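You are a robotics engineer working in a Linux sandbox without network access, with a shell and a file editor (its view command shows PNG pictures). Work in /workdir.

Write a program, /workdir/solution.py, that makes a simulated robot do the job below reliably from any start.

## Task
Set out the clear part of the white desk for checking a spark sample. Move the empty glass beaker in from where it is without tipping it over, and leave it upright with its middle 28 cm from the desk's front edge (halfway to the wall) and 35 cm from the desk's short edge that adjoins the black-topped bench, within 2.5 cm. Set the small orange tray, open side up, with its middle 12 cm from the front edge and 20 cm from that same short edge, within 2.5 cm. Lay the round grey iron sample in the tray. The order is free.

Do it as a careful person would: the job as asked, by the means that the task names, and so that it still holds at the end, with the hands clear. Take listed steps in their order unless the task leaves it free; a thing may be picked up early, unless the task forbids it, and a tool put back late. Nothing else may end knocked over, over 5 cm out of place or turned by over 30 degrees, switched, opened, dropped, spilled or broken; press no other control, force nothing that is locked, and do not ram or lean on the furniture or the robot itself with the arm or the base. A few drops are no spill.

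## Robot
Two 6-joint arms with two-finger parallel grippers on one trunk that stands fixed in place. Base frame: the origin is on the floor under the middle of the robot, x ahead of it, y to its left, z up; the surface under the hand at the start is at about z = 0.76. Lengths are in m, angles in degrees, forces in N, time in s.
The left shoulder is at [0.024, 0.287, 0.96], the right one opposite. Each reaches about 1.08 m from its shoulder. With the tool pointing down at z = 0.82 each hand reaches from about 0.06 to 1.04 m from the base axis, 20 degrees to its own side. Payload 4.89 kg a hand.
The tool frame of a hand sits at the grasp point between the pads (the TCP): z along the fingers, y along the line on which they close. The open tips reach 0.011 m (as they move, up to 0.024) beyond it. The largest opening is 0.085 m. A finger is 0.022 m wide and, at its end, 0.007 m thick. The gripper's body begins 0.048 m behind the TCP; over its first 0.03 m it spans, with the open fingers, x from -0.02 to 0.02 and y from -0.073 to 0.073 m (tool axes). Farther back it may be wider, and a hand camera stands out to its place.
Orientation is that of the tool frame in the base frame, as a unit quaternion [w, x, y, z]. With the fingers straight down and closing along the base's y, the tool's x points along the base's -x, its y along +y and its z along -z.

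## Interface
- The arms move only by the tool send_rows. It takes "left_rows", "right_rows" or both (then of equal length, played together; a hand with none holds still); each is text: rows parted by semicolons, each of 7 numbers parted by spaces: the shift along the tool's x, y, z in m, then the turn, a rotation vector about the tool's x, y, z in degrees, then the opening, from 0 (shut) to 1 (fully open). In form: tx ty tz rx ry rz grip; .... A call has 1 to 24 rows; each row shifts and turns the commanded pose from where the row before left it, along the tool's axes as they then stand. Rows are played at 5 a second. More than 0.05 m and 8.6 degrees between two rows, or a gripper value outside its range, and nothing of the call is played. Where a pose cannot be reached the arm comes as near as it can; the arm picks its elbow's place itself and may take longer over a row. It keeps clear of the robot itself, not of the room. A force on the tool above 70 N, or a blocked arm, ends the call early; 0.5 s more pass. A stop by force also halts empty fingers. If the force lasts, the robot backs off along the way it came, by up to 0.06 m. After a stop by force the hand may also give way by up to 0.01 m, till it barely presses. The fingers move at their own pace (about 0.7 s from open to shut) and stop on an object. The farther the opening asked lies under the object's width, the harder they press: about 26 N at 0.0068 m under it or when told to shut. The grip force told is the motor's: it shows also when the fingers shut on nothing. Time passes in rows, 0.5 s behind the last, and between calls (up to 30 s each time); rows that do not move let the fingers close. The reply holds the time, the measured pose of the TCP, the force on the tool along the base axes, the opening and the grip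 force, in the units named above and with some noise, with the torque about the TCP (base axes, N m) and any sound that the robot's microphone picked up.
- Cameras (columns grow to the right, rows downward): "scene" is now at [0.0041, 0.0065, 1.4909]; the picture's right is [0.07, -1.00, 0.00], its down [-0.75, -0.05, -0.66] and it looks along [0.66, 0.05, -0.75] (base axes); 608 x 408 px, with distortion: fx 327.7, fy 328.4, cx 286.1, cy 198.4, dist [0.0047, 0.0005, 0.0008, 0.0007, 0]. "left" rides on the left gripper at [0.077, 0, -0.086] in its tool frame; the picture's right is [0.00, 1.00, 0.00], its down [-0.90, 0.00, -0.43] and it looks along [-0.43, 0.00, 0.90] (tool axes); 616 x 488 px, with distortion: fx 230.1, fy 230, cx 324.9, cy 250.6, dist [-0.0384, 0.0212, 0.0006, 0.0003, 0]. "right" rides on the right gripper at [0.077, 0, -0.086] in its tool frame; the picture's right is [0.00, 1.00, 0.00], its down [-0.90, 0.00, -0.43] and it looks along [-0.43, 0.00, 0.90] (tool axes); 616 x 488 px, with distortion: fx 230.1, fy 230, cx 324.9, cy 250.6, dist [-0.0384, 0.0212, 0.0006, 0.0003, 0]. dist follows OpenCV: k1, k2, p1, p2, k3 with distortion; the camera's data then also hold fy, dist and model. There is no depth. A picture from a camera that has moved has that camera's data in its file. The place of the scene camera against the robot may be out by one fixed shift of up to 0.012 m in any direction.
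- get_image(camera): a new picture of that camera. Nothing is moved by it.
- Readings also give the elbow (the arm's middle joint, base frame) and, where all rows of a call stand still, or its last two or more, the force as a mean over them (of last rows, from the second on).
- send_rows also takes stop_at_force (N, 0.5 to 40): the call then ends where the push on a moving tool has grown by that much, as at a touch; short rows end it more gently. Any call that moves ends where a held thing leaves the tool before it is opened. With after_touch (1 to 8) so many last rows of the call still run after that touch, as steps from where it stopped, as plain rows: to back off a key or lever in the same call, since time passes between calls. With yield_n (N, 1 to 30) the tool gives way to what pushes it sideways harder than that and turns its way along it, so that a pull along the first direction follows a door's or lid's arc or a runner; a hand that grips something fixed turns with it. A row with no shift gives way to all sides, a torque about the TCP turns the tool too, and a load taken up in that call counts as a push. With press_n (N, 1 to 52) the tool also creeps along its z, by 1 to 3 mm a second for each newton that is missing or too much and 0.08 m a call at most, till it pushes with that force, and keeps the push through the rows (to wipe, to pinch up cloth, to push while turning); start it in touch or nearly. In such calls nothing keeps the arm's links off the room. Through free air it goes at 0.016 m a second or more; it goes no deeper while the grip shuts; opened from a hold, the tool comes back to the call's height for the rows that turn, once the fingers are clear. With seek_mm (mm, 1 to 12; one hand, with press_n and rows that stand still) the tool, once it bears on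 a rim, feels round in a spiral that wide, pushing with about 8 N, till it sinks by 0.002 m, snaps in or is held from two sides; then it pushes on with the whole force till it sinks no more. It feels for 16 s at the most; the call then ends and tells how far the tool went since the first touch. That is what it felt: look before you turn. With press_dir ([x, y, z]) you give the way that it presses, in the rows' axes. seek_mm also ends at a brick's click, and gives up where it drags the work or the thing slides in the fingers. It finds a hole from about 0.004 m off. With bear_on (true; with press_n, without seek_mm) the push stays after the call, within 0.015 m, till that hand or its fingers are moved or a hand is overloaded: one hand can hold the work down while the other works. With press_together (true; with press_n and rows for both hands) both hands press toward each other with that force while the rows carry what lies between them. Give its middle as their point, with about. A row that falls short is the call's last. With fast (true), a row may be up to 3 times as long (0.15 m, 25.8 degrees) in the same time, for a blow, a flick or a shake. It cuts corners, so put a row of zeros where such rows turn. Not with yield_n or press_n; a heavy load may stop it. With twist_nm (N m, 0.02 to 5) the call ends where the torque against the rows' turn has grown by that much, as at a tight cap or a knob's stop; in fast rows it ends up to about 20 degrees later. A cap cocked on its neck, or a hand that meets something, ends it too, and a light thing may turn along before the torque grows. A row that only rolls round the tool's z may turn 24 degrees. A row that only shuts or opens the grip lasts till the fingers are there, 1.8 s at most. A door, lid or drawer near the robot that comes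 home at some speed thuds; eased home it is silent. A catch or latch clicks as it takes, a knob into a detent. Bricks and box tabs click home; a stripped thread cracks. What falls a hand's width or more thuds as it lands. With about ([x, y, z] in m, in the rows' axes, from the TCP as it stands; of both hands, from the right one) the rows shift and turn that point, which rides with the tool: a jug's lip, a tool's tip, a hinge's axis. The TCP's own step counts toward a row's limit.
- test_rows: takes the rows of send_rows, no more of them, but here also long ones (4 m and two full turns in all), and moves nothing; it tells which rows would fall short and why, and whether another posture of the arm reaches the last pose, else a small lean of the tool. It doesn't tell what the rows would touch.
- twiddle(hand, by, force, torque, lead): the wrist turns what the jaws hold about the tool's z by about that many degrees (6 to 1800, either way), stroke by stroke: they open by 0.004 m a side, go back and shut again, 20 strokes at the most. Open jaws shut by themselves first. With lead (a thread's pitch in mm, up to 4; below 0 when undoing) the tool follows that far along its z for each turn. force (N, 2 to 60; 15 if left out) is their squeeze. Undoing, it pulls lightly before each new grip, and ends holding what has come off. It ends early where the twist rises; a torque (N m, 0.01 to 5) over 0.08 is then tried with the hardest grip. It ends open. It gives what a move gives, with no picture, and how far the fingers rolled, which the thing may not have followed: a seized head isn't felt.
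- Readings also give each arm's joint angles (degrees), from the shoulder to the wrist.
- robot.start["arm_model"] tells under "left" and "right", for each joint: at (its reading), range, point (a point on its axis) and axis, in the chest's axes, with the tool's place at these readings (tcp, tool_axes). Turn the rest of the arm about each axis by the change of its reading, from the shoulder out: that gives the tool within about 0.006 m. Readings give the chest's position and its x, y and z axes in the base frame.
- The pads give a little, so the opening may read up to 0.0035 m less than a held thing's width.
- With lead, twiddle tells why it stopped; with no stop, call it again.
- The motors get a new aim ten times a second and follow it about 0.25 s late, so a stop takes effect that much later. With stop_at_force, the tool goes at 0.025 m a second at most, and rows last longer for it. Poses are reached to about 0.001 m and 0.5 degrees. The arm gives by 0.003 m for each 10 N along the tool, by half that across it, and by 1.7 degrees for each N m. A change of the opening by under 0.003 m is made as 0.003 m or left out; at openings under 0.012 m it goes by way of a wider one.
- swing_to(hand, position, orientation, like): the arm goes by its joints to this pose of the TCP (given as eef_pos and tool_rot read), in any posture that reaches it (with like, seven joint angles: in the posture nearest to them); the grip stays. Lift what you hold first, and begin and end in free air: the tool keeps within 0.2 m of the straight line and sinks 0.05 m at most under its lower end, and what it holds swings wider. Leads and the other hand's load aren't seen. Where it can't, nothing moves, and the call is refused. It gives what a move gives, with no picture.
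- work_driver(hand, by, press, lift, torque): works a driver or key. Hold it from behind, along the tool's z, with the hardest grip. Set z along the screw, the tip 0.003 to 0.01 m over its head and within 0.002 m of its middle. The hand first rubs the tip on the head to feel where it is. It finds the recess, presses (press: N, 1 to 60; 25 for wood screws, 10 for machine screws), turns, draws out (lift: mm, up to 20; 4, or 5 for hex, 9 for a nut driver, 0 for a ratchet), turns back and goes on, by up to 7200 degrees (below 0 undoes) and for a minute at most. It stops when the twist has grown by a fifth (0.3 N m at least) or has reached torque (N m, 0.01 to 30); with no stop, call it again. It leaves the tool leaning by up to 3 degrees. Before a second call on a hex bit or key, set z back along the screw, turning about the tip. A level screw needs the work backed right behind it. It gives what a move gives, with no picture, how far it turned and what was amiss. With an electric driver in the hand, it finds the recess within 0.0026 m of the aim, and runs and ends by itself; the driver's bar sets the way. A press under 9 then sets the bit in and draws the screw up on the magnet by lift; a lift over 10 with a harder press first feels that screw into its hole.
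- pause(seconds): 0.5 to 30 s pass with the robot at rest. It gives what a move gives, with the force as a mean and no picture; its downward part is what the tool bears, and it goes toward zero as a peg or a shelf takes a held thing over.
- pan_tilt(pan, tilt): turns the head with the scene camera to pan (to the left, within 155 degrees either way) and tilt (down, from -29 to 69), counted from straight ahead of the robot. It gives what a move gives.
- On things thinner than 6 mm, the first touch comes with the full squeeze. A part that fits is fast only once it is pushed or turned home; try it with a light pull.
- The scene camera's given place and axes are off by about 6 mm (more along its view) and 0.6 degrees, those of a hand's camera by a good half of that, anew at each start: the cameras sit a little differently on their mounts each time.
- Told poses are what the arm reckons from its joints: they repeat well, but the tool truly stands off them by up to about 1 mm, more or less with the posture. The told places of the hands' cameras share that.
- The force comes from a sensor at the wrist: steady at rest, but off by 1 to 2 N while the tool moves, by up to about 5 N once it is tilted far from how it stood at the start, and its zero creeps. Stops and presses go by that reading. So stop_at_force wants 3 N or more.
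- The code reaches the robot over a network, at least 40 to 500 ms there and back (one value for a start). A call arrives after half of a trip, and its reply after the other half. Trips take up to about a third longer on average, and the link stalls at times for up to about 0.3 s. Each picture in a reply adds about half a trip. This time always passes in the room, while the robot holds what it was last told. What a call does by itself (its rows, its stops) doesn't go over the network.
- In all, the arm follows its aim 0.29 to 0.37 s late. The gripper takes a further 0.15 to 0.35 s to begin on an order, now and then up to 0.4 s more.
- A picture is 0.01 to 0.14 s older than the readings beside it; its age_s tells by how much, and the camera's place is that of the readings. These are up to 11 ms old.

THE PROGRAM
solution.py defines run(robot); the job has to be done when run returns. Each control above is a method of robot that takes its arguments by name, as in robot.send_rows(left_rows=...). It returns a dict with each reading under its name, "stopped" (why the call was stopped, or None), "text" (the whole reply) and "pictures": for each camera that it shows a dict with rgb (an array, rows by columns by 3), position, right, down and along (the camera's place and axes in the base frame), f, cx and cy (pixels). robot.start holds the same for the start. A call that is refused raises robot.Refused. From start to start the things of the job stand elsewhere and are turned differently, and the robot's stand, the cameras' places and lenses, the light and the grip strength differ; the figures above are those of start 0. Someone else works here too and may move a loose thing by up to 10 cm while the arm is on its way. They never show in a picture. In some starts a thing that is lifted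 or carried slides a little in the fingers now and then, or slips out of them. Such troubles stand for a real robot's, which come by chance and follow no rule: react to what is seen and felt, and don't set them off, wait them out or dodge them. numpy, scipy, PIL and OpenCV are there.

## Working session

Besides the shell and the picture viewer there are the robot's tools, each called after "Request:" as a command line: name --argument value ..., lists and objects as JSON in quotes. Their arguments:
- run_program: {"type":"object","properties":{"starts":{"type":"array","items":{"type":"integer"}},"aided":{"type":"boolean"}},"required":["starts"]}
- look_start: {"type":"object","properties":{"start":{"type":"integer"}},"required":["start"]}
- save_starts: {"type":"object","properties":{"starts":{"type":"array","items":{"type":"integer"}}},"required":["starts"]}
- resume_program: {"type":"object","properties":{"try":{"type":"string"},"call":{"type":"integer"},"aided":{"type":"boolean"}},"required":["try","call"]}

Start 0 reads:
t: 0.0
left_eef_pos: [0.5402, 0.1509, 1.0271]
left_tool_rot: [0.0, 0.0, 1.0, -0.001]
left_contact_force: [0.0, 0.0, 0.0]
left_wrist_torque: [0.0, 0.0, 0.0]
left_grip_width: 0.0852
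left_finger_force: 0.0
left_joint angles: [15.2, 7.8, 0.0, 98.8, 106.6, 90.0, 15.2]
left_elbow: [0.1141, 0.3981, 1.3809]
right_eef_pos: [0.5104, -0.2312, 1.0437]
right_tool_rot: [0.0, 0.0, 1.0, 0.001]
right_contact_force: [0.0, 0.0, 0.0]
right_wrist_torque: [0.0, 0.0, 0.0]
right_grip_width: 0.0852
right_finger_force: 0.0
right_joint angles: [6.8, -1.3, 0.0, 106.0, 104.7, 89.9, 6.8]
right_elbow: [0.049, -0.414, 1.3849]
chest position: [0.0001, -0.0, 0.96]
chest axes: [[1.0, -0.0002, 0.0], [0.0002, 1.0, 0.0], [0.0, 0.0, 1.0]]
head pan, tilt: [4.1, 48.4]
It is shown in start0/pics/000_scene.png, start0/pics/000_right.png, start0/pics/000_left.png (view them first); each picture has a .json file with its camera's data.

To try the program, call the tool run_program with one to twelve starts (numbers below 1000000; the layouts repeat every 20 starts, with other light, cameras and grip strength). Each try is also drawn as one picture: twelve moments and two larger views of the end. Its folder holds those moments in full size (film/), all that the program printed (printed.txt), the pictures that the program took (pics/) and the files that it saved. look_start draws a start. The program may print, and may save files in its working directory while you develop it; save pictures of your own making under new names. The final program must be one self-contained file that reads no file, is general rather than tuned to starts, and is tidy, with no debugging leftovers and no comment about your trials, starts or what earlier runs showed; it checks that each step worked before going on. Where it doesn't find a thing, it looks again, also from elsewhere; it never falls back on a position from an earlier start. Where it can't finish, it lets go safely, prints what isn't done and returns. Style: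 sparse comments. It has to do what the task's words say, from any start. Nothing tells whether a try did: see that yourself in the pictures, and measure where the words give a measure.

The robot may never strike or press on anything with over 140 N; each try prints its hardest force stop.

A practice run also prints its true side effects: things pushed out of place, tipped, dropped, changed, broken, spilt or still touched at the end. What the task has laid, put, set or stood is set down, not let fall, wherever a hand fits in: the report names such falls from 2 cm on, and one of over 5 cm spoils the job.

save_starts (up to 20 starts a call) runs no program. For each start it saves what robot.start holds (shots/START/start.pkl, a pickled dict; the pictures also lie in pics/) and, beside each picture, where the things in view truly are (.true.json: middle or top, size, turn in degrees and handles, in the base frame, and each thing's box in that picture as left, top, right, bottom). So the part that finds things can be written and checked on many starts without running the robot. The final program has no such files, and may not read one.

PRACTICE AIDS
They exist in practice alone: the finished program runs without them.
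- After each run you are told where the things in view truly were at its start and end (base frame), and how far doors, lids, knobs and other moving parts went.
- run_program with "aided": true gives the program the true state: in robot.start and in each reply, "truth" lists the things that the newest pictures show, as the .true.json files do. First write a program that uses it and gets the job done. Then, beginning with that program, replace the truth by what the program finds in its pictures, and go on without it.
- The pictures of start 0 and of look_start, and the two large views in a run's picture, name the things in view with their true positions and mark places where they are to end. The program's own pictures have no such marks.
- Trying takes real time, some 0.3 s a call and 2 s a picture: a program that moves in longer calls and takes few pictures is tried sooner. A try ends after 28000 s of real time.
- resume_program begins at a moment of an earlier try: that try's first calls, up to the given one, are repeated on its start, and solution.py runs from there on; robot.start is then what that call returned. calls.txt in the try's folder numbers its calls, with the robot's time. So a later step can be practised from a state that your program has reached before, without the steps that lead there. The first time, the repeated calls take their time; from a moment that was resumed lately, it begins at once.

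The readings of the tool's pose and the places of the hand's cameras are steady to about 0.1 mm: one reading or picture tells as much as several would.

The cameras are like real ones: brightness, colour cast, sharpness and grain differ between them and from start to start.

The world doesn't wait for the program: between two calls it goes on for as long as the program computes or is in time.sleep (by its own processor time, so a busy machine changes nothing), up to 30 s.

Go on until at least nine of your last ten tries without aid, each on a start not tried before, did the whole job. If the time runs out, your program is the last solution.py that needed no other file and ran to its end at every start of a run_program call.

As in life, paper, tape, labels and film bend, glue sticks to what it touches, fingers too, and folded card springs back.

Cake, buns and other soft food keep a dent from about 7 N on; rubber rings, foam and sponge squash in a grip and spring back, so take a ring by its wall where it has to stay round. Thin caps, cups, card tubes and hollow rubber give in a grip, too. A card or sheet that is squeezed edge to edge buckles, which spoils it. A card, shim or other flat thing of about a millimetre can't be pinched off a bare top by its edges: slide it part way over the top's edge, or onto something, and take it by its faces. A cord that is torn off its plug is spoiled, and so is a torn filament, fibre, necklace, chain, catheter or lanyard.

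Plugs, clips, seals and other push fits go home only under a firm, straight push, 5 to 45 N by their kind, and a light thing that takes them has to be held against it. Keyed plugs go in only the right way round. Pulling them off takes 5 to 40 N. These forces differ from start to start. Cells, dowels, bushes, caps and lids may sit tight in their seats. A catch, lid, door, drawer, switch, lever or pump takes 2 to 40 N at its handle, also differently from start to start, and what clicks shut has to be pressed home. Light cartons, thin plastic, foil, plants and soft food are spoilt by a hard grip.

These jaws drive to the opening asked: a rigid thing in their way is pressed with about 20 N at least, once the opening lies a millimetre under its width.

```bash
cd /workdir; ls -laR . | head -50; cat start0/pics/*.json; nproc; python3 -c "import cv2, scipy, numpy; print(cv2.__version__, scipy.__version__, numpy.__version__)"; pip list 2>/dev/null
```

```text
.:
total 16
drwxr-xr-x  4 agent agent 4096 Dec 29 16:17 .
drwxr-xr-x 22 root  root  4096 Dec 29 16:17 ..
drwxr-xr-x  2 agent agent 4096 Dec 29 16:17 pics
drwxr-xr-x  3 agent agent 4096 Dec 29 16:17 start0

./pics:
total 8
drwxr-xr-x 2 agent agent 4096 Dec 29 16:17 .
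drwxr-xr-x 4 agent agent 4096 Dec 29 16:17 ..

./start0:
total 12
drwxr-xr-x 3 agent agent 4096 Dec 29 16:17 .
drwxr-xr-x 4 agent agent 4096 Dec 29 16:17 ..
drwxr-xr-x 2 agent agent 4096 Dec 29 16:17 pics

./start0/pics:
total 1140
drwxr-xr-x 2 agent agent   4096 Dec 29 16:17 .
drwxr-xr-x 3 agent agent   4096 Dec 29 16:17 ..
-rw-r--r-- 1 agent agent    271 Jan  1  1970 000_left.json
-rw-r--r-- 1 agent agent 323311 Jan  1  1970 000_left.png
-rw-r--r-- 1 agent agent    275 Jan  1  1970 000_right.json
-rw-r--r-- 1 agent agent 432764 Jan  1  1970 000_right.png
-rw-r--r-- 1 agent agent    275 Jan  1  1970 000_scene.json
-rw-r--r-- 1 agent agent 386003 Jan  1  1970 000_scene.png
{"position": [0.4624, 0.1511, 1.1129], "right": [-0.0016, 1.0, -0.0], "down": [0.9026, 0.0015, 0.4304], "along": [0.4304, 0.0006, -0.9026], "f": 230.1, "cx": 324.9, "cy": 250.6, "fy": 230.0, "dist": [-0.0384, 0.0212, 0.0006, 0.0003, 0], "model": "radial", "age_s": 0.093}{"position": [0.4327, -0.2316, 1.1303], "right": [-0.0002, 1.0, 0.0019], "down": [0.9027, -0.0006, 0.4304], "along": [0.4304, 0.0018, -0.9027], "f": 230.1, "cx": 324.9, "cy": 250.6, "fy": 230.0, "dist": [-0.0384, 0.0212, 0.0006, 0.0003, 0], "model": "radial", "age_s": 0.078}{"position": [0.0041, 0.0065, 1.4909], "right": [0.0714, -0.9974, 0.0], "down": [-0.7456, -0.0534, -0.6643], "along": [0.6626, 0.0474, -0.7475], "f": 327.7, "cx": 286.1, "cy": 198.4, "fy": 328.4, "dist": [0.0047, 0.0005, 0.0008, 0.0007, 0], "model": "radial", "age_s": 0.076}2
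4.12.0 1.16.1 2.3.5
```

View /workdir/start0/pics/000_scene.png

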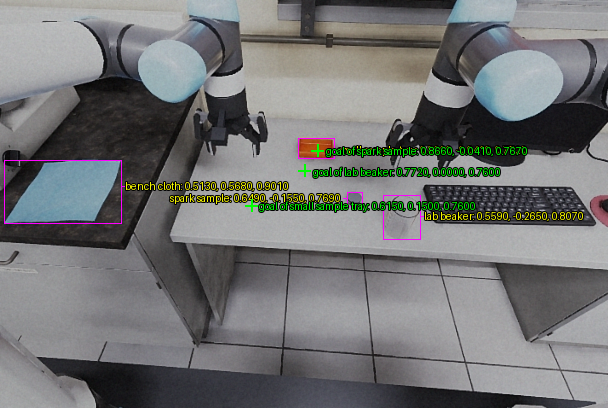

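View /workdir/start0/pics/000_right.png

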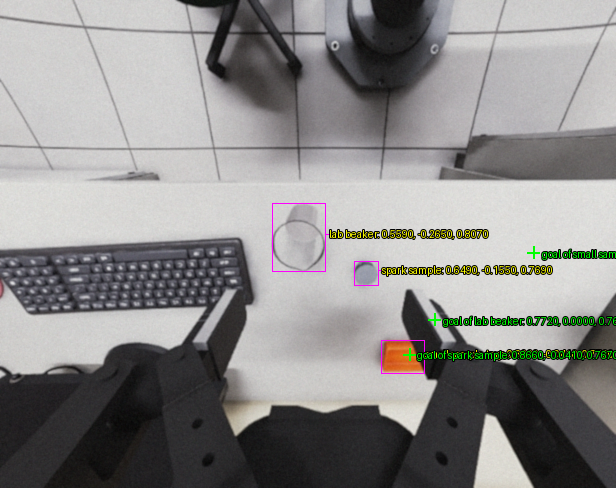

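View /workdir/start0/pics/000_left.png

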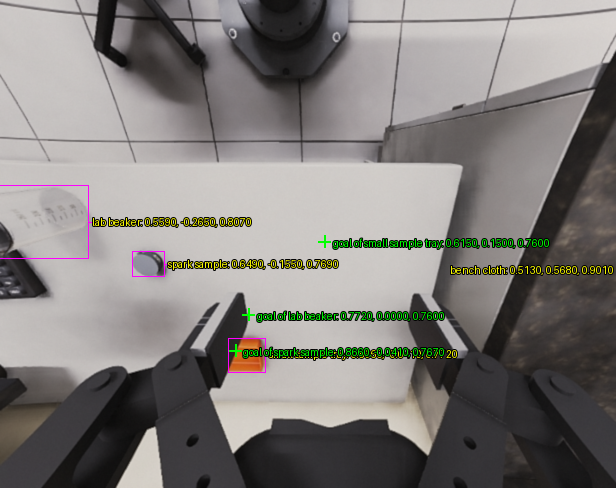

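Request:
save_starts --starts '[0,1,2,3,4,5,6,7,8,9,10,11,12,13,14,15,16,17,18,19]'

```text
shots/0: start.pkl, pics/000_scene.true.json, pics/000_right.true.json, pics/000_left.true.json
shots/1: start.pkl, pics/000_scene.true.json, pics/000_right.true.json, pics/000_left.true.json
shots/2: start.pkl, pics/000_scene.true.json, pics/000_right.true.json, pics/000_left.true.json
shots/3: start.pkl, pics/000_scene.true.json, pics/000_right.true.json, pics/000_left.true.json
shots/4: start.pkl, pics/000_scene.true.json, pics/000_right.true.json, pics/000_left.true.json
shots/5: start.pkl, pics/000_scene.true.json, pics/000_right.true.json, pics/000_left.true.json
shots/6: start.pkl, pics/000_scene.true.json, pics/000_right.true.json, pics/000_left.true.json
shots/7: start.pkl, pics/000_scene.true.json, pics/000_right.true.json, pics/000_left.true.json
shots/8: start.pkl, pics/000_scene.true.json, pics/000_right.true.json, pics/000_left.true.json
shots/9: start.pkl, pics/000_scene.true.json, pics/000_right.true.json, pics/000_left.true.json
shots/10: start.pkl, pics/000_scene.true.json, pics/000_right.true.json, pics/000_left.true.json
shots/11: start.pkl, pics/000_scene.true.json, pics/000_right.true.json, pics/000_left.true.json
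shots/12: start.pkl, pics/000_scene.true.json, pics/000_right.true.json, pics/000_left.true.json
shots/13: start.pkl, pics/000_scene.true.json, pics/000_right.true.json, pics/000_left.true.json
shots/14: start.pkl, pics/000_scene.true.json, pics/000_right.true.json, pics/000_left.true.json
shots/15: start.pkl, pics/000_scene.true.json, pics/000_right.true.json, pics/000_left.true.json
shots/16: start.pkl, pics/000_scene.true.json, pics/000_right.true.json, pics/000_left.true.json
shots/17: start.pkl, pics/000_scene.true.json, pics/000_right.true.json, pics/000_left.true.json
shots/18: start.pkl, pics/000_scene.true.json, pics/000_right.true.json, pics/000_left.true.json
shots/19: start.pkl, pics/000_scene.true.json, pics/000_right.true.json, pics/000_left.true.json
```

```bash
cd /workdir; ls -R shots/0; cat shots/0/pics/*.true.json; python3 -c "
import pickle
d=pickle.load(open('shots/0/start.pkl','rb'))
for k,v in d.items():
    if k=='pictures':
        for c,p in v.items():
            print(c,{a:(b if a!='rgb' else b.shape) for a,b in p.items()})
    else: print(k,repr(v))
"
```

```text
shots/0:
pics
start.pkl

shots/0/pics:
000_left.json
000_left.png
000_left.true.json
000_right.json
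000_right.png
000_right.true.json
000_scene.json
000_scene.png
000_scene.true.json
{"time_s": 0.0, "things": [{"name": "lab beaker", "centre": [0.559, -0.265, 0.807], "size": [0.075, 0.071, 0.095], "yaw": -169.0, "tilt": 0, "foot_top_z": [0.76, 0.855], "box": [-2, 185, 88, 258]}, {"name": "spectrometer desk top", "top": [0.72, -0.01, 0.76], "size": [0.52, 0.36], "yaw": -90.0}, {"name": "small sample tray", "centre": [0.866, -0.041, 0.772], "size": [0.115, 0.075, 0.024], "yaw": -90.0, "tilt": 0, "foot_top_z": [0.76, 0.784], "box": [228, 338, 265, 372]}, {"name": "spark sample", "centre": [0.649, -0.155, 0.769], "size": [0.042, 0.042, 0.018], "yaw": -151.0, "tilt": 0, "foot_top_z": [0.76, 0.778], "box": [132, 251, 164, 276]}, {"name": "bench cloth", "centre": [0.513, 0.568, 0.901], "corners": [[0.619, 0.482, 0.901], [0.597, 0.678, 0.901], [0.4, 0.657, 0.901], [0.422, 0.461, 0.901]], "top_z": 0.902, "own_corners": [[0.4, 0.657, 0.901], [0.422, 0.461, 0.901], [0.619, 0.482, 0.901], [0.597, 0.678, 0.901]], "lies_open": 1.0, "box": [624, 242, 653, 300]}]}{"time_s": 0.0, "things": [{"name": "lab beaker", "centre": [0.559, -0.265, 0.807], "size": [0.075, 0.071, 0.095], "yaw": -169.0, "tilt": 0, "foot_top_z": [0.76, 0.855], "box": [272, 203, 325, 271]}, {"name": "spectrometer desk top", "top": [0.72, -0.01, 0.76], "size": [0.52, 0.36], "yaw": -90.0}, {"name": "small sample tray", "centre": [0.866, -0.041, 0.772], "size": [0.115, 0.075, 0.024], "yaw": -90.0, "tilt": 0, "foot_top_z": [0.76, 0.784], "box": [381, 340, 424, 373]}, {"name": "spark sample", "centre": [0.649, -0.155, 0.769], "size": [0.042, 0.042, 0.018], "yaw": -151.0, "tilt": 0, "foot_top_z": [0.76, 0.778], "box": [354, 261, 378, 285]}, {"name": "bench cloth", "centre": [0.513, 0.568, 0.901], "corners": [[0.619, 0.482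, 0.901], [0.597, 0.678, 0.901], [0.4, 0.657, 0.901], [0.422, 0.461, 0.901]], "top_z": 0.902, "own_corners": [[0.4, 0.657, 0.901], [0.422, 0.461, 0.901], [0.619, 0.482, 0.901], [0.597, 0.678, 0.901]], "lies_open": 1.0}]}{"time_s": 0.0, "things": [{"name": "lab beaker", "centre": [0.559, -0.265, 0.807], "size": [0.075, 0.071, 0.095], "yaw": -169.0, "tilt": 0, "foot_top_z": [0.76, 0.855], "box": [383, 195, 420, 239]}, {"name": "spectrometer desk top", "top": [0.72, -0.01, 0.76], "size": [0.52, 0.36], "yaw": -90.0}, {"name": "small sample tray", "centre": [0.866, -0.041, 0.772], "size": [0.115, 0.075, 0.024], "yaw": -90.0, "tilt": 0, "foot_top_z": [0.76, 0.784], "box": [298, 138, 334, 158]}, {"name": "spark sample", "centre": [0.649, -0.155, 0.769], "size": [0.042, 0.042, 0.018], "yaw": -151.0, "tilt": 0, "foot_top_z": [0.76, 0.778], "box": [347, 192, 362, 206]}, {"name": "bench cloth", "centre": [0.513, 0.568, 0.901], "corners": [[0.619, 0.482, 0.901], [0.597, 0.678, 0.901], [0.4, 0.657, 0.901], [0.422, 0.461, 0.901]], "top_z": 0.902, "own_corners": [[0.4, 0.657, 0.901], [0.422, 0.461, 0.901], [0.619, 0.482, 0.901], [0.597, 0.678, 0.901]], "lies_open": 1.0, "box": [4, 160, 121, 223]}]}stopped None
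text 't: 0.0\nleft_eef_pos: [0.5402, 0.1509, 1.0271]\nleft_tool_rot: [0.0, 0.0, 1.0, -0.001]\nleft_contact_force: [0.0, 0.0, 0.0]\nleft_wrist_torque: [0.0, 0.0, 0.0]\nleft_grip_width: 0.0852\nleft_finger_force: 0.0\nleft_joint angles: [15.2, 7.8, 0.0, 98.8, 106.6, 90.0, 15.2]\nleft_elbow: [0.1141, 0.3981, 1.3809]\nright_eef_pos: [0.5104, -0.2312, 1.0437]\nright_tool_rot: [0.0, 0.0, 1.0, 0.001]\nright_contact_force: [0.0, 0.0, 0.0]\nright_wrist_torque: [0.0, 0.0, 0.0]\nright_grip_width: 0.0852\nright_finger_force: 0.0\nright_joint angles: [6.8, -1.3, 0.0, 106.0, 104.7, 89.9, 6.8]\nright_elbow: [0.049, -0.414, 1.3849]\nchest position: [0.0001, -0.0, 0.96]\nchest axes: [[1.0, -0.0002, 0.0], [0.0002, 1.0, 0.0], [0.0, 0.0, 1.0]]\nhead pan, tilt: [4.1, 48.4]'
t 0.0
left_eef_pos [0.5402, 0.1509, 1.0271]
left_tool_rot [0.0, 0.0, 1.0, -0.001]
left_contact_force [0.0, 0.0, 0.0]
left_wrist_torque [0.0, 0.0, 0.0]
left_grip_width 0.0852
left_finger_force 0.0
left_joint angles [15.2, 7.8, 0.0, 98.8, 106.6, 90.0, 15.2]
left_elbow [0.1141, 0.3981, 1.3809]
right_eef_pos [0.5104, -0.2312, 1.0437]
right_tool_rot [0.0, 0.0, 1.0, 0.001]
right_contact_force [0.0, 0.0, 0.0]
right_wrist_torque [0.0, 0.0, 0.0]
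right_grip_width 0.0852
right_finger_force 0.0
right_joint angles [6.8, -1.3, 0.0, 106.0, 104.7, 89.9, 6.8]
right_elbow [0.049, -0.414, 1.3849]
chest position [0.0001, -0.0, 0.96]
chest axes [[1.0, -0.0002, 0.0], [0.0002, 1.0, 0.0], [0.0, 0.0, 1.0]]
head pan, tilt [4.1, 48.4]
scene {'position': array([0.0041, 0.0065, 1.4909]), 'right': array([ 0.0714, -0.9974,  0.    ]), 'down': array([-0.7456, -0.0534, -0.6643]), 'along': array([ 0.6626,  0.0474, -0.7475]), 'f': 327.7, 'cx': 286.1, 'cy': 198.4, 'fy': 328.4, 'dist': array([0.0047, 0.0005, 0.0008, 0.0007, 0.    ]), 'model': 'radial', 'age_s': 0.076, 'rgb': (408, 608, 3)}
right {'position': array([ 0.4327, -0.2316,  1.1303]), 'right': array([-2.0e-04,  1.0e+00,  1.9e-03]), 'down': array([ 9.027e-01, -6.000e-04,  4.304e-01]), 'along': array([ 0.4304,  0.0018, -0.9027]), 'f': 230.1, 'cx': 324.9, 'cy': 250.6, 'fy': 230.0, 'dist': array([-0.0384,  0.0212,  0.0006,  0.0003,  0.    ]), 'model': 'radial', 'age_s': 0.078, 'rgb': (488, 616, 3)}
left {'position': array([0.4624, 0.1511, 1.1129]), 'right': array([-0.0016,  1.    , -0.    ]), 'down': array([0.9026, 0.0015, 0.4304]), 'along': array([ 4.304e-01,  6.000e-04, -9.026e-01]), 'f': 230.1, 'cx': 324.9, 'cy': 250.6, 'fy': 230.0, 'dist': array([-0.0384,  0.0212,  0.0006,  0.0003,  0.    ]), 'model': 'radial', 'age_s': 0.093, 'rgb': (488, 616, 3)}
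arm_model {'left': {'at': [15.17, 7.82, 0.0, 98.77, 106.64, 89.96, 15.21], 'range': [[-170.0, 170.0], [-95.0, 112.0], [0.0, 0.0], [2.0, 164.0], [-66.0, 273.0], [-170.0, 170.0], [-175.0, 175.0]], 'point': [[0.06, 0.42, 0.0], [0.0239, 0.2868, 0.0], [0.0239, 0.2868, 0.0], [0.114, 0.3981, 0.421], [0.4766, 0.2998, 0.3091], [0.4434, 0.1772, 0.3091], [0.5399, 0.151, 0.2092]], 'axis': [[0.0, 0.0, -1.0], [0.2617, 0.9652, 0.0], [0.0, 0.0, 0.0], [0.2617, 0.9652, 0.0], [-0.2617, -0.9652, 0.0], [0.9652, -0.2617, 0.0008], [-0.0006, 0.0009, 1.0]], 'slides': [False, False, False, False, False, False, False], 'tcp': [0.54, 0.1508, 0.0671], 'tool_axes': [[-1.0, -0.0008, -0.0006], [-0.0008, 1.0, -0.0009], [0.0006, -0.0009, -1.0]]}, 'right': {'at': [6.8, -1.32, 0.0, 105.96, 104.66, 89.94, 6.82], 'range': [[-170.0, 170.0], [-95.0, 112.0], [0.0, 0.0], [2.0, 164.0], [-66.0, 273.0], [-170.0, 170.0], [-175.0, 175.0]], 'point': [[0.06, -0.42, 0.0], [0.0437, -0.283, 0.0], [0.0437, -0.283, 0.0], [0.0494, -0.4142, 0.4249], [0.426, -0.3693, 0.3258], [0.411, -0.2432, 0.3258], [0.5103, -0.2312, 0.2259]], 'axis': [[0.0, 0.0, 1.0], [-0.1184, 0.993, 0.0], [0.0, 0.0, 0.0], [-0.1184, 0.993, 0.0], [0.1184, -0.993, 0.0], [-0.993, -0.1184, -0.0004], [0.0002, 0.0011, -1.0]], 'slides': [False, False, False, False, False, False, False], 'tcp': [0.5103, -0.2311, 0.0838], 'tool_axes': [[-1.0, 0.0004, -0.0002], [0.0004, 1.0, 0.0011], [0.0002, 0.0011, -1.0]]}}
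```

```bash
cd /workdir; cat > tab.py <<'E'
import json,pickle,sys
for s in map(int,sys.argv[1:]):
    d=pickle.load(open(f'shots/{s}/start.pkl','rb'))
    th={}
    for c in ['scene','left','right']:
        for t in json.load(open(f'shots/{s}/pics/000_{c}.true.json'))['things']:
            th.setdefault(t['name'],t)
    print('==',s,d['left_eef_pos'],d['right_eef_pos'],d['head pan, tilt'],d['chest position'], d['left_tool_rot'])
    for n,t in th.items():
        print('   ',n,t.get('centre',t.get('top')),t.get('size'),t.get('yaw'),t.get('tilt'),t.get('foot_top_z'))
E
python3 tab.py $(seq 0 19)
python3 -c "
from PIL import Image
for k in range(2):
  for c in ['scene']:
    ims=[Image.open(f'shots/{s}/pics/000_{c}.png') for s in range(k*10,k*10+10)]
    w,h=ims[0].size
    M=Image.new('RGB',(w*3,h*4))
    for i,im in enumerate(ims): M.paste(im,((i%3)*w,(i//3)*h))
    M.save(f'/tmp/m_{c}{k}.png')
"
```

```text
== 0 [0.5402, 0.1509, 1.0271] [0.5104, -0.2312, 1.0437] [4.1, 48.4] [0.0001, -0.0, 0.96] [0.0, 0.0, 1.0, -0.001]
    lab beaker [0.559, -0.265, 0.807] [0.075, 0.071, 0.095] -169.0 0 [0.76, 0.855]
    spectrometer desk top [0.72, -0.01, 0.76] [0.52, 0.36] -90.0 None None
    small sample tray [0.866, -0.041, 0.772] [0.115, 0.075, 0.024] -90.0 0 [0.76, 0.784]
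    spark sample [0.649, -0.155, 0.769] [0.042, 0.042, 0.018] -151.0 0 [0.76, 0.778]
    bench cloth [0.513, 0.568, 0.901] None None None None
== 1 [0.5296, 0.1852, 0.9649] [0.5672, -0.2877, 1.0602] [12.3, 53.0] [0.0001, -0.0002, 0.96] [0.0, -0.001, 1.0, 0.0]
    lab beaker [0.566, -0.256, 0.807] [0.075, 0.071, 0.095] 15.0 0 [0.76, 0.855]
    spectrometer desk top [0.72, -0.01, 0.76] [0.52, 0.36] -90.0 None None
    small sample tray [0.816, -0.131, 0.772] [0.115, 0.075, 0.024] -90.0 0 [0.76, 0.784]
    spark sample [0.53, -0.17, 0.769] [0.042, 0.042, 0.018] -176.0 0 [0.76, 0.778]
    bench cloth [0.513, 0.568, 0.901] None None None None
    keyboard [0.66, -0.59, 0.773] [0.44, 0.135, 0.026] -87.0 0 [0.76, 0.786]
== 2 [0.5542, 0.0811, 1.0661] [0.5357, -0.3812, 1.0642] [-6.1, 44.9] [0.0001, 0.0001, 0.9601] [-0.001, 0.001, 1.0, 0.0]
    lab beaker [0.604, -0.313, 0.807] [0.075, 0.071, 0.095] -10.0 0 [0.76, 0.855]
    spectrometer desk top [0.77, -0.06, 0.76] [0.52, 0.36] -90.0 None None
    small sample tray [0.862, -0.276, 0.772] [0.115, 0.075, 0.024] -90.0 0 [0.76, 0.784]
    spark sample [0.696, -0.188, 0.769] [0.042, 0.042, 0.018] 141.0 0 [0.76, 0.778]
    keyboard [0.71, -0.64, 0.773] [0.44, 0.135, 0.026] -87.0 0 [0.76, 0.786]
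== 3 [0.6111, 0.128, 1.044] [0.4879, -0.2758, 1.0583] [1.1, 52.4] [-0.0, -0.0, 0.96] [0.0, 0.001, 1.0, 0.0]
    lab beaker [0.723, -0.185, 0.807] [0.075, 0.071, 0.095] 137.0 0 [0.76, 0.855]
    spectrometer desk top [0.72, -0.01, 0.76] [0.52, 0.36] -90.0 None None
    small sample tray [0.831, -0.19, 0.772] [0.115, 0.075, 0.024] -90.0 0 [0.76, 0.784]
    spark sample [0.605, -0.173, 0.769] [0.042, 0.042, 0.018] 176.0 0 [0.76, 0.778]
== 4 [0.5926, 0.1782, 1.0658] [0.6818, -0.2739, 0.9728] [-6.2, 37.0] [0.0001, -0.0001, 0.9599] [0.0, 0.0, 1.0, 0.0]
    lab beaker [0.673, -0.081, 0.807] [0.075, 0.071, 0.095] -153.0 0 [0.76, 0.855]
    spectrometer desk top [0.72, -0.01, 0.76] [0.52, 0.36] -90.0 None None
    small sample tray [0.804, -0.197, 0.772] [0.115, 0.075, 0.024] -90.0 0 [0.76, 0.784]
    spark sample [0.531, -0.101, 0.769] [0.042, 0.042, 0.018] -106.0 0 [0.76, 0.778]
    keyboard [0.66, -0.59, 0.773] [0.44, 0.135, 0.026] -87.0 0 [0.76, 0.786]
    flat monitor [0.91, -0.65, 0.92] [0.43, 0.152, 0.32] -93.0 0 [0.76, 1.08]
    bench cloth [0.513, 0.568, 0.901] None None None None
== 5 [0.6915, 0.2401, 0.9634] [0.5151, -0.2211, 1.0241] [-10.4, 54.3] [0.0, -0.0002, 0.9601] [0.001, 0.0, 1.0, 0.0]
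    lab beaker [0.693, -0.257, 0.807] [0.075, 0.071, 0.095] 97.0 0 [0.76, 0.855]
    spectrometer desk top [0.72, -0.01, 0.76] [0.52, 0.36] -90.0 None None
    small sample tray [0.881, -0.009, 0.772] [0.115, 0.075, 0.024] -90.0 0 [0.76, 0.784]
    spark sample [0.649, -0.153, 0.769] [0.042, 0.042, 0.018] 100.0 0 [0.76, 0.778]
    bench cloth [0.513, 0.568, 0.901] None None None None
== 6 [0.6369, 0.1518, 1.0579] [0.6007, -0.3585, 1.0675] [11.6, 42.1] [-0.0001, 0.0, 0.9601] [0.0, 0.0, 1.0, -0.001]
    lab beaker [0.689, -0.279, 0.807] [0.075, 0.071, 0.095] 51.0 0 [0.76, 0.855]
    spectrometer desk top [0.77, -0.06, 0.76] [0.52, 0.36] -90.0 None None
    small sample tray [0.908, -0.192, 0.772] [0.115, 0.075, 0.024] -90.0 0 [0.76, 0.784]
    spark sample [0.722, -0.074, 0.769] [0.042, 0.042, 0.018] -27.0 0 [0.76, 0.778]
    bench cloth [0.563, 0.518, 0.901] None None None None
    keyboard [0.71, -0.64, 0.773] [0.44, 0.135, 0.026] -87.0 0 [0.76, 0.786]
== 7 [0.6262, 0.1263, 1.0424] [0.6958, -0.4016, 0.9947] [3.7, 39.8] [0.0001, 0.0001, 0.9601] [0.0, 0.001, 1.0, 0.0]
    lab beaker [0.746, -0.214, 0.807] [0.075, 0.071, 0.095] -106.0 0 [0.76, 0.855]
    spectrometer desk top [0.67, -0.06, 0.76] [0.52, 0.36] -90.0 None None
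    small sample tray [0.848, -0.252, 0.772] [0.115, 0.075, 0.024] -90.0 0 [0.76, 0.784]
    spark sample [0.54, -0.167, 0.769] [0.042, 0.042, 0.018] -59.0 0 [0.76, 0.778]
    flat monitor [0.86, -0.7, 0.92] [0.43, 0.152, 0.32] -93.0 0 [0.76, 1.08]
    keyboard [0.61, -0.64, 0.773] [0.44, 0.135, 0.026] -87.0 0 [0.76, 0.786]
    bench cloth [0.463, 0.518, 0.901] None None None None
== 8 [0.5453, 0.1325, 1.0399] [0.4746, -0.2984, 1.071] [-9.4, 36.9] [0.0002, 0.0001, 0.96] [0.0, 0.001, 1.0, 0.002]
    lab beaker [0.56, -0.27, 0.807] [0.075, 0.071, 0.095] 51.0 0 [0.76, 0.855]
    spectrometer desk top [0.72, -0.01, 0.76] [0.52, 0.36] -90.0 None None
    small sample tray [0.908, -0.135, 0.772] [0.115, 0.075, 0.024] -90.0 0 [0.76, 0.784]
    spark sample [0.585, -0.101, 0.769] [0.042, 0.042, 0.018] -96.0 0 [0.76, 0.778]
== 9 [0.6007, 0.1938, 1.0619] [0.5384, -0.3401, 0.9708] [-4.7, 58.2] [0.0002, -0.0, 0.96] [0.0, 0.0, 1.0, 0.0]
    lab beaker [0.573, -0.266, 0.807] [0.075, 0.071, 0.095] -154.0 0 [0.76, 0.855]
    spectrometer desk top [0.67, -0.01, 0.76] [0.52, 0.36] -90.0 None None
    small sample tray [0.844, -0.175, 0.772] [0.115, 0.075, 0.024] -90.0 0 [0.76, 0.784]
    spark sample [0.511, -0.103, 0.769] [0.042, 0.042, 0.018] 11.0 0 [0.76, 0.778]
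    keyboard [0.61, -0.59, 0.773] [0.44, 0.135, 0.026] -87.0 0 [0.76, 0.786]
    flat monitor [0.86, -0.65, 0.92] [0.43, 0.152, 0.32] -93.0 0 [0.76, 1.08]
    bench cloth [0.463, 0.568, 0.901] None None None None
== 10 [0.6627, 0.1553, 0.9744] [0.5826, -0.309, 1.0197] [-4.2, 55.5] [0.0, 0.0, 0.96] [0.0, 0.0, 1.0, 0.0]
    lab beaker [0.663, -0.233, 0.807] [0.075, 0.071, 0.095] -59.0 0 [0.76, 0.855]
    spectrometer desk top [0.72, -0.01, 0.76] [0.52, 0.36] -90.0 None None
    small sample tray [0.848, -0.188, 0.772] [0.115, 0.075, 0.024] -90.0 0 [0.76, 0.784]
    spark sample [0.548, 0.018, 0.769] [0.042, 0.042, 0.018] -15.0 0 [0.76, 0.778]
    keyboard [0.66, -0.59, 0.773] [0.44, 0.135, 0.026] -87.0 0 [0.76, 0.786]
    bench cloth [0.513, 0.568, 0.901] None None None None
== 11 [0.5267, 0.1913, 1.0294] [0.4909, -0.2715, 1.0262] [5.5, 43.5] [-0.0001, -0.0, 0.96] [0.0, 0.0, 1.0, 0.0]
    lab beaker [0.673, -0.073, 0.807] [0.075, 0.071, 0.095] -11.0 0 [0.76, 0.855]
    spectrometer desk top [0.72, -0.01, 0.76] [0.52, 0.36] -90.0 None None
    small sample tray [0.539, -0.2, 0.772] [0.115, 0.075, 0.024] -90.0 0 [0.76, 0.784]
    spark sample [0.709, -0.174, 0.769] [0.042, 0.042, 0.018] 57.0 0 [0.76, 0.778]
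    bench cloth [0.513, 0.568, 0.901] None None None None
    keyboard [0.66, -0.59, 0.773] [0.44, 0.135, 0.026] -87.0 0 [0.76, 0.786]
== 12 [0.5444, 0.1354, 1.0584] [0.5209, -0.31, 0.9774] [-8.6, 47.4] [0.0, -0.0, 0.96] [0.002, 0.003, 1.0, 0.002]
    lab beaker [0.606, -0.275, 0.807] [0.075, 0.071, 0.095] -76.0 0 [0.76, 0.855]
    spectrometer desk top [0.67, -0.01, 0.76] [0.52, 0.36] -90.0 None None
    small sample tray [0.8, -0.259, 0.772] [0.115, 0.075, 0.024] -90.0 0 [0.76, 0.784]
    spark sample [0.602, -0.101, 0.769] [0.042, 0.042, 0.018] 121.0 0 [0.76, 0.778]
    keyboard [0.61, -0.59, 0.773] [0.44, 0.135, 0.026] -87.0 0 [0.76, 0.786]
== 13 [0.5504, 0.1064, 1.0361] [0.5359, -0.3816, 1.065] [-7.4, 53.7] [0.0, -0.0, 0.96] [-0.001, 0.0, 1.0, 0.0]
    lab beaker [0.501, -0.233, 0.807] [0.075, 0.071, 0.095] -135.0 0 [0.76, 0.855]
    spectrometer desk top [0.67, -0.06, 0.76] [0.52, 0.36] -90.0 None None
    small sample tray [0.755, -0.189, 0.772] [0.115, 0.075, 0.024] -90.0 0 [0.76, 0.784]
    spark sample [0.659, -0.256, 0.769] [0.042, 0.042, 0.018] 28.0 0 [0.76, 0.778]
    keyboard [0.61, -0.64, 0.773] [0.44, 0.135, 0.026] -87.0 0 [0.76, 0.786]
    bench cloth [0.463, 0.518, 0.901] None None None None
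== 14 [0.6963, 0.281, 1.0282] [0.51, -0.2324, 1.0208] [0.2, 41.9] [-0.0002, -0.0, 0.9601] [0.0, 0.0, 1.0, 0.0]
    lab beaker [0.595, -0.151, 0.807] [0.075, 0.071, 0.095] -171.0 0 [0.76, 0.855]
    spectrometer desk top [0.72, -0.01, 0.76] [0.52, 0.36] -90.0 None None
    small sample tray [0.789, -0.212, 0.772] [0.115, 0.075, 0.024] -90.0 0 [0.76, 0.784]
    spark sample [0.743, 0.085, 0.769] [0.042, 0.042, 0.018] 23.0 0 [0.76, 0.778]
    bench cloth [0.513, 0.568, 0.901] None None None None
== 15 [0.5481, 0.1171, 1.0423] [0.7329, -0.3396, 0.9928] [8.6, 56.6] [-0.0001, -0.0001, 0.9601] [0.0, 0.0, 1.0, 0.0]
    lab beaker [0.525, -0.228, 0.807] [0.075, 0.071, 0.095] -95.0 0 [0.76, 0.855]
    spectrometer desk top [0.67, -0.01, 0.76] [0.52, 0.36] -90.0 None None
    small sample tray [0.63, -0.219, 0.772] [0.115, 0.075, 0.024] -90.0 0 [0.76, 0.784]
    spark sample [0.598, -0.038, 0.769] [0.042, 0.042, 0.018] 72.0 0 [0.76, 0.778]
    flat monitor [0.86, -0.65, 0.92] [0.43, 0.152, 0.32] -93.0 0 [0.76, 1.08]
    keyboard [0.61, -0.59, 0.773] [0.44, 0.135, 0.026] -87.0 0 [0.76, 0.786]
== 16 [0.5766, 0.1689, 0.9858] [0.4934, -0.2657, 1.063] [-17.6, 48.1] [0.0001, 0.0, 0.96] [-0.001, 0.0, 1.0, 0.0]
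    lab beaker [0.543, -0.273, 0.807] [0.075, 0.071, 0.095] 55.0 0 [0.76, 0.855]
    spectrometer desk top [0.72, -0.01, 0.76] [0.52, 0.36] -90.0 None None
    small sample tray [0.684, -0.203, 0.772] [0.115, 0.075, 0.024] -90.0 0 [0.76, 0.784]
    spark sample [0.6, 0.018, 0.769] [0.042, 0.042, 0.018] -141.0 0 [0.76, 0.778]
    bench cloth [0.513, 0.568, 0.901] None None None None
== 17 [0.7133, 0.2619, 0.9881] [0.5789, -0.3354, 0.9781] [-5.0, 48.8] [-0.0002, -0.0, 0.96] [0.0, 0.001, 1.0, 0.0]
    lab beaker [0.834, -0.309, 0.807] [0.075, 0.071, 0.095] 74.0 0 [0.76, 0.855]
    spectrometer desk top [0.77, -0.06, 0.76] [0.52, 0.36] -90.0 None None
    small sample tray [0.798, -0.174, 0.772] [0.115, 0.075, 0.024] -90.0 0 [0.76, 0.784]
    spark sample [0.7, -0.075, 0.769] [0.042, 0.042, 0.018] -163.0 0 [0.76, 0.778]
    bench cloth [0.563, 0.518, 0.901] None None None None
    keyboard [0.71, -0.64, 0.773] [0.44, 0.135, 0.026] -87.0 0 [0.76, 0.786]
== 18 [0.5988, 0.1959, 1.0402] [0.5969, -0.4367, 1.0536] [-0.5, 40.5] [-0.0001, -0.0, 0.9601] [0.0, 0.0, 1.0, 0.0]
    lab beaker [0.649, -0.241, 0.807] [0.075, 0.071, 0.095] 38.0 0 [0.76, 0.855]
    spectrometer desk top [0.72, -0.01, 0.76] [0.52, 0.36] -90.0 None None
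    small sample tray [0.542, -0.265, 0.772] [0.115, 0.075, 0.024] -90.0 0 [0.76, 0.784]
    spark sample [0.627, -0.092, 0.769] [0.042, 0.042, 0.018] 71.0 0 [0.76, 0.778]
    keyboard [0.66, -0.59, 0.773] [0.44, 0.135, 0.026] -87.0 0 [0.76, 0.786]
    flat monitor [0.91, -0.65, 0.92] [0.43, 0.152, 0.32] -93.0 0 [0.76, 1.08]
    bench cloth [0.513, 0.568, 0.901] None None None None
== 19 [0.6206, 0.2477, 1.0138] [0.7175, -0.3289, 0.9946] [12.8, 57.1] [-0.0, 0.0001, 0.9599] [0.0, 0.0, 1.0, 0.0]
    lab beaker [0.624, -0.219, 0.807] [0.075, 0.071, 0.095] 33.0 0 [0.76, 0.855]
    spectrometer desk top [0.72, -0.01, 0.76] [0.52, 0.36] -90.0 None None
    small sample tray [0.787, -0.213, 0.772] [0.115, 0.075, 0.024] -90.0 0 [0.76, 0.784]
    spark sample [0.6, -0.108, 0.769] [0.042, 0.042, 0.018] -24.0 0 [0.76, 0.778]
    keyboard [0.66, -0.59, 0.773] [0.44, 0.135, 0.026] -87.0 0 [0.76, 0.786]
    bench cloth [0.513, 0.568, 0.901] None None None None
    flat monitor [0.91, -0.65, 0.92] [0.43, 0.152, 0.32] -93.0 0 [0.76, 1.08]
```

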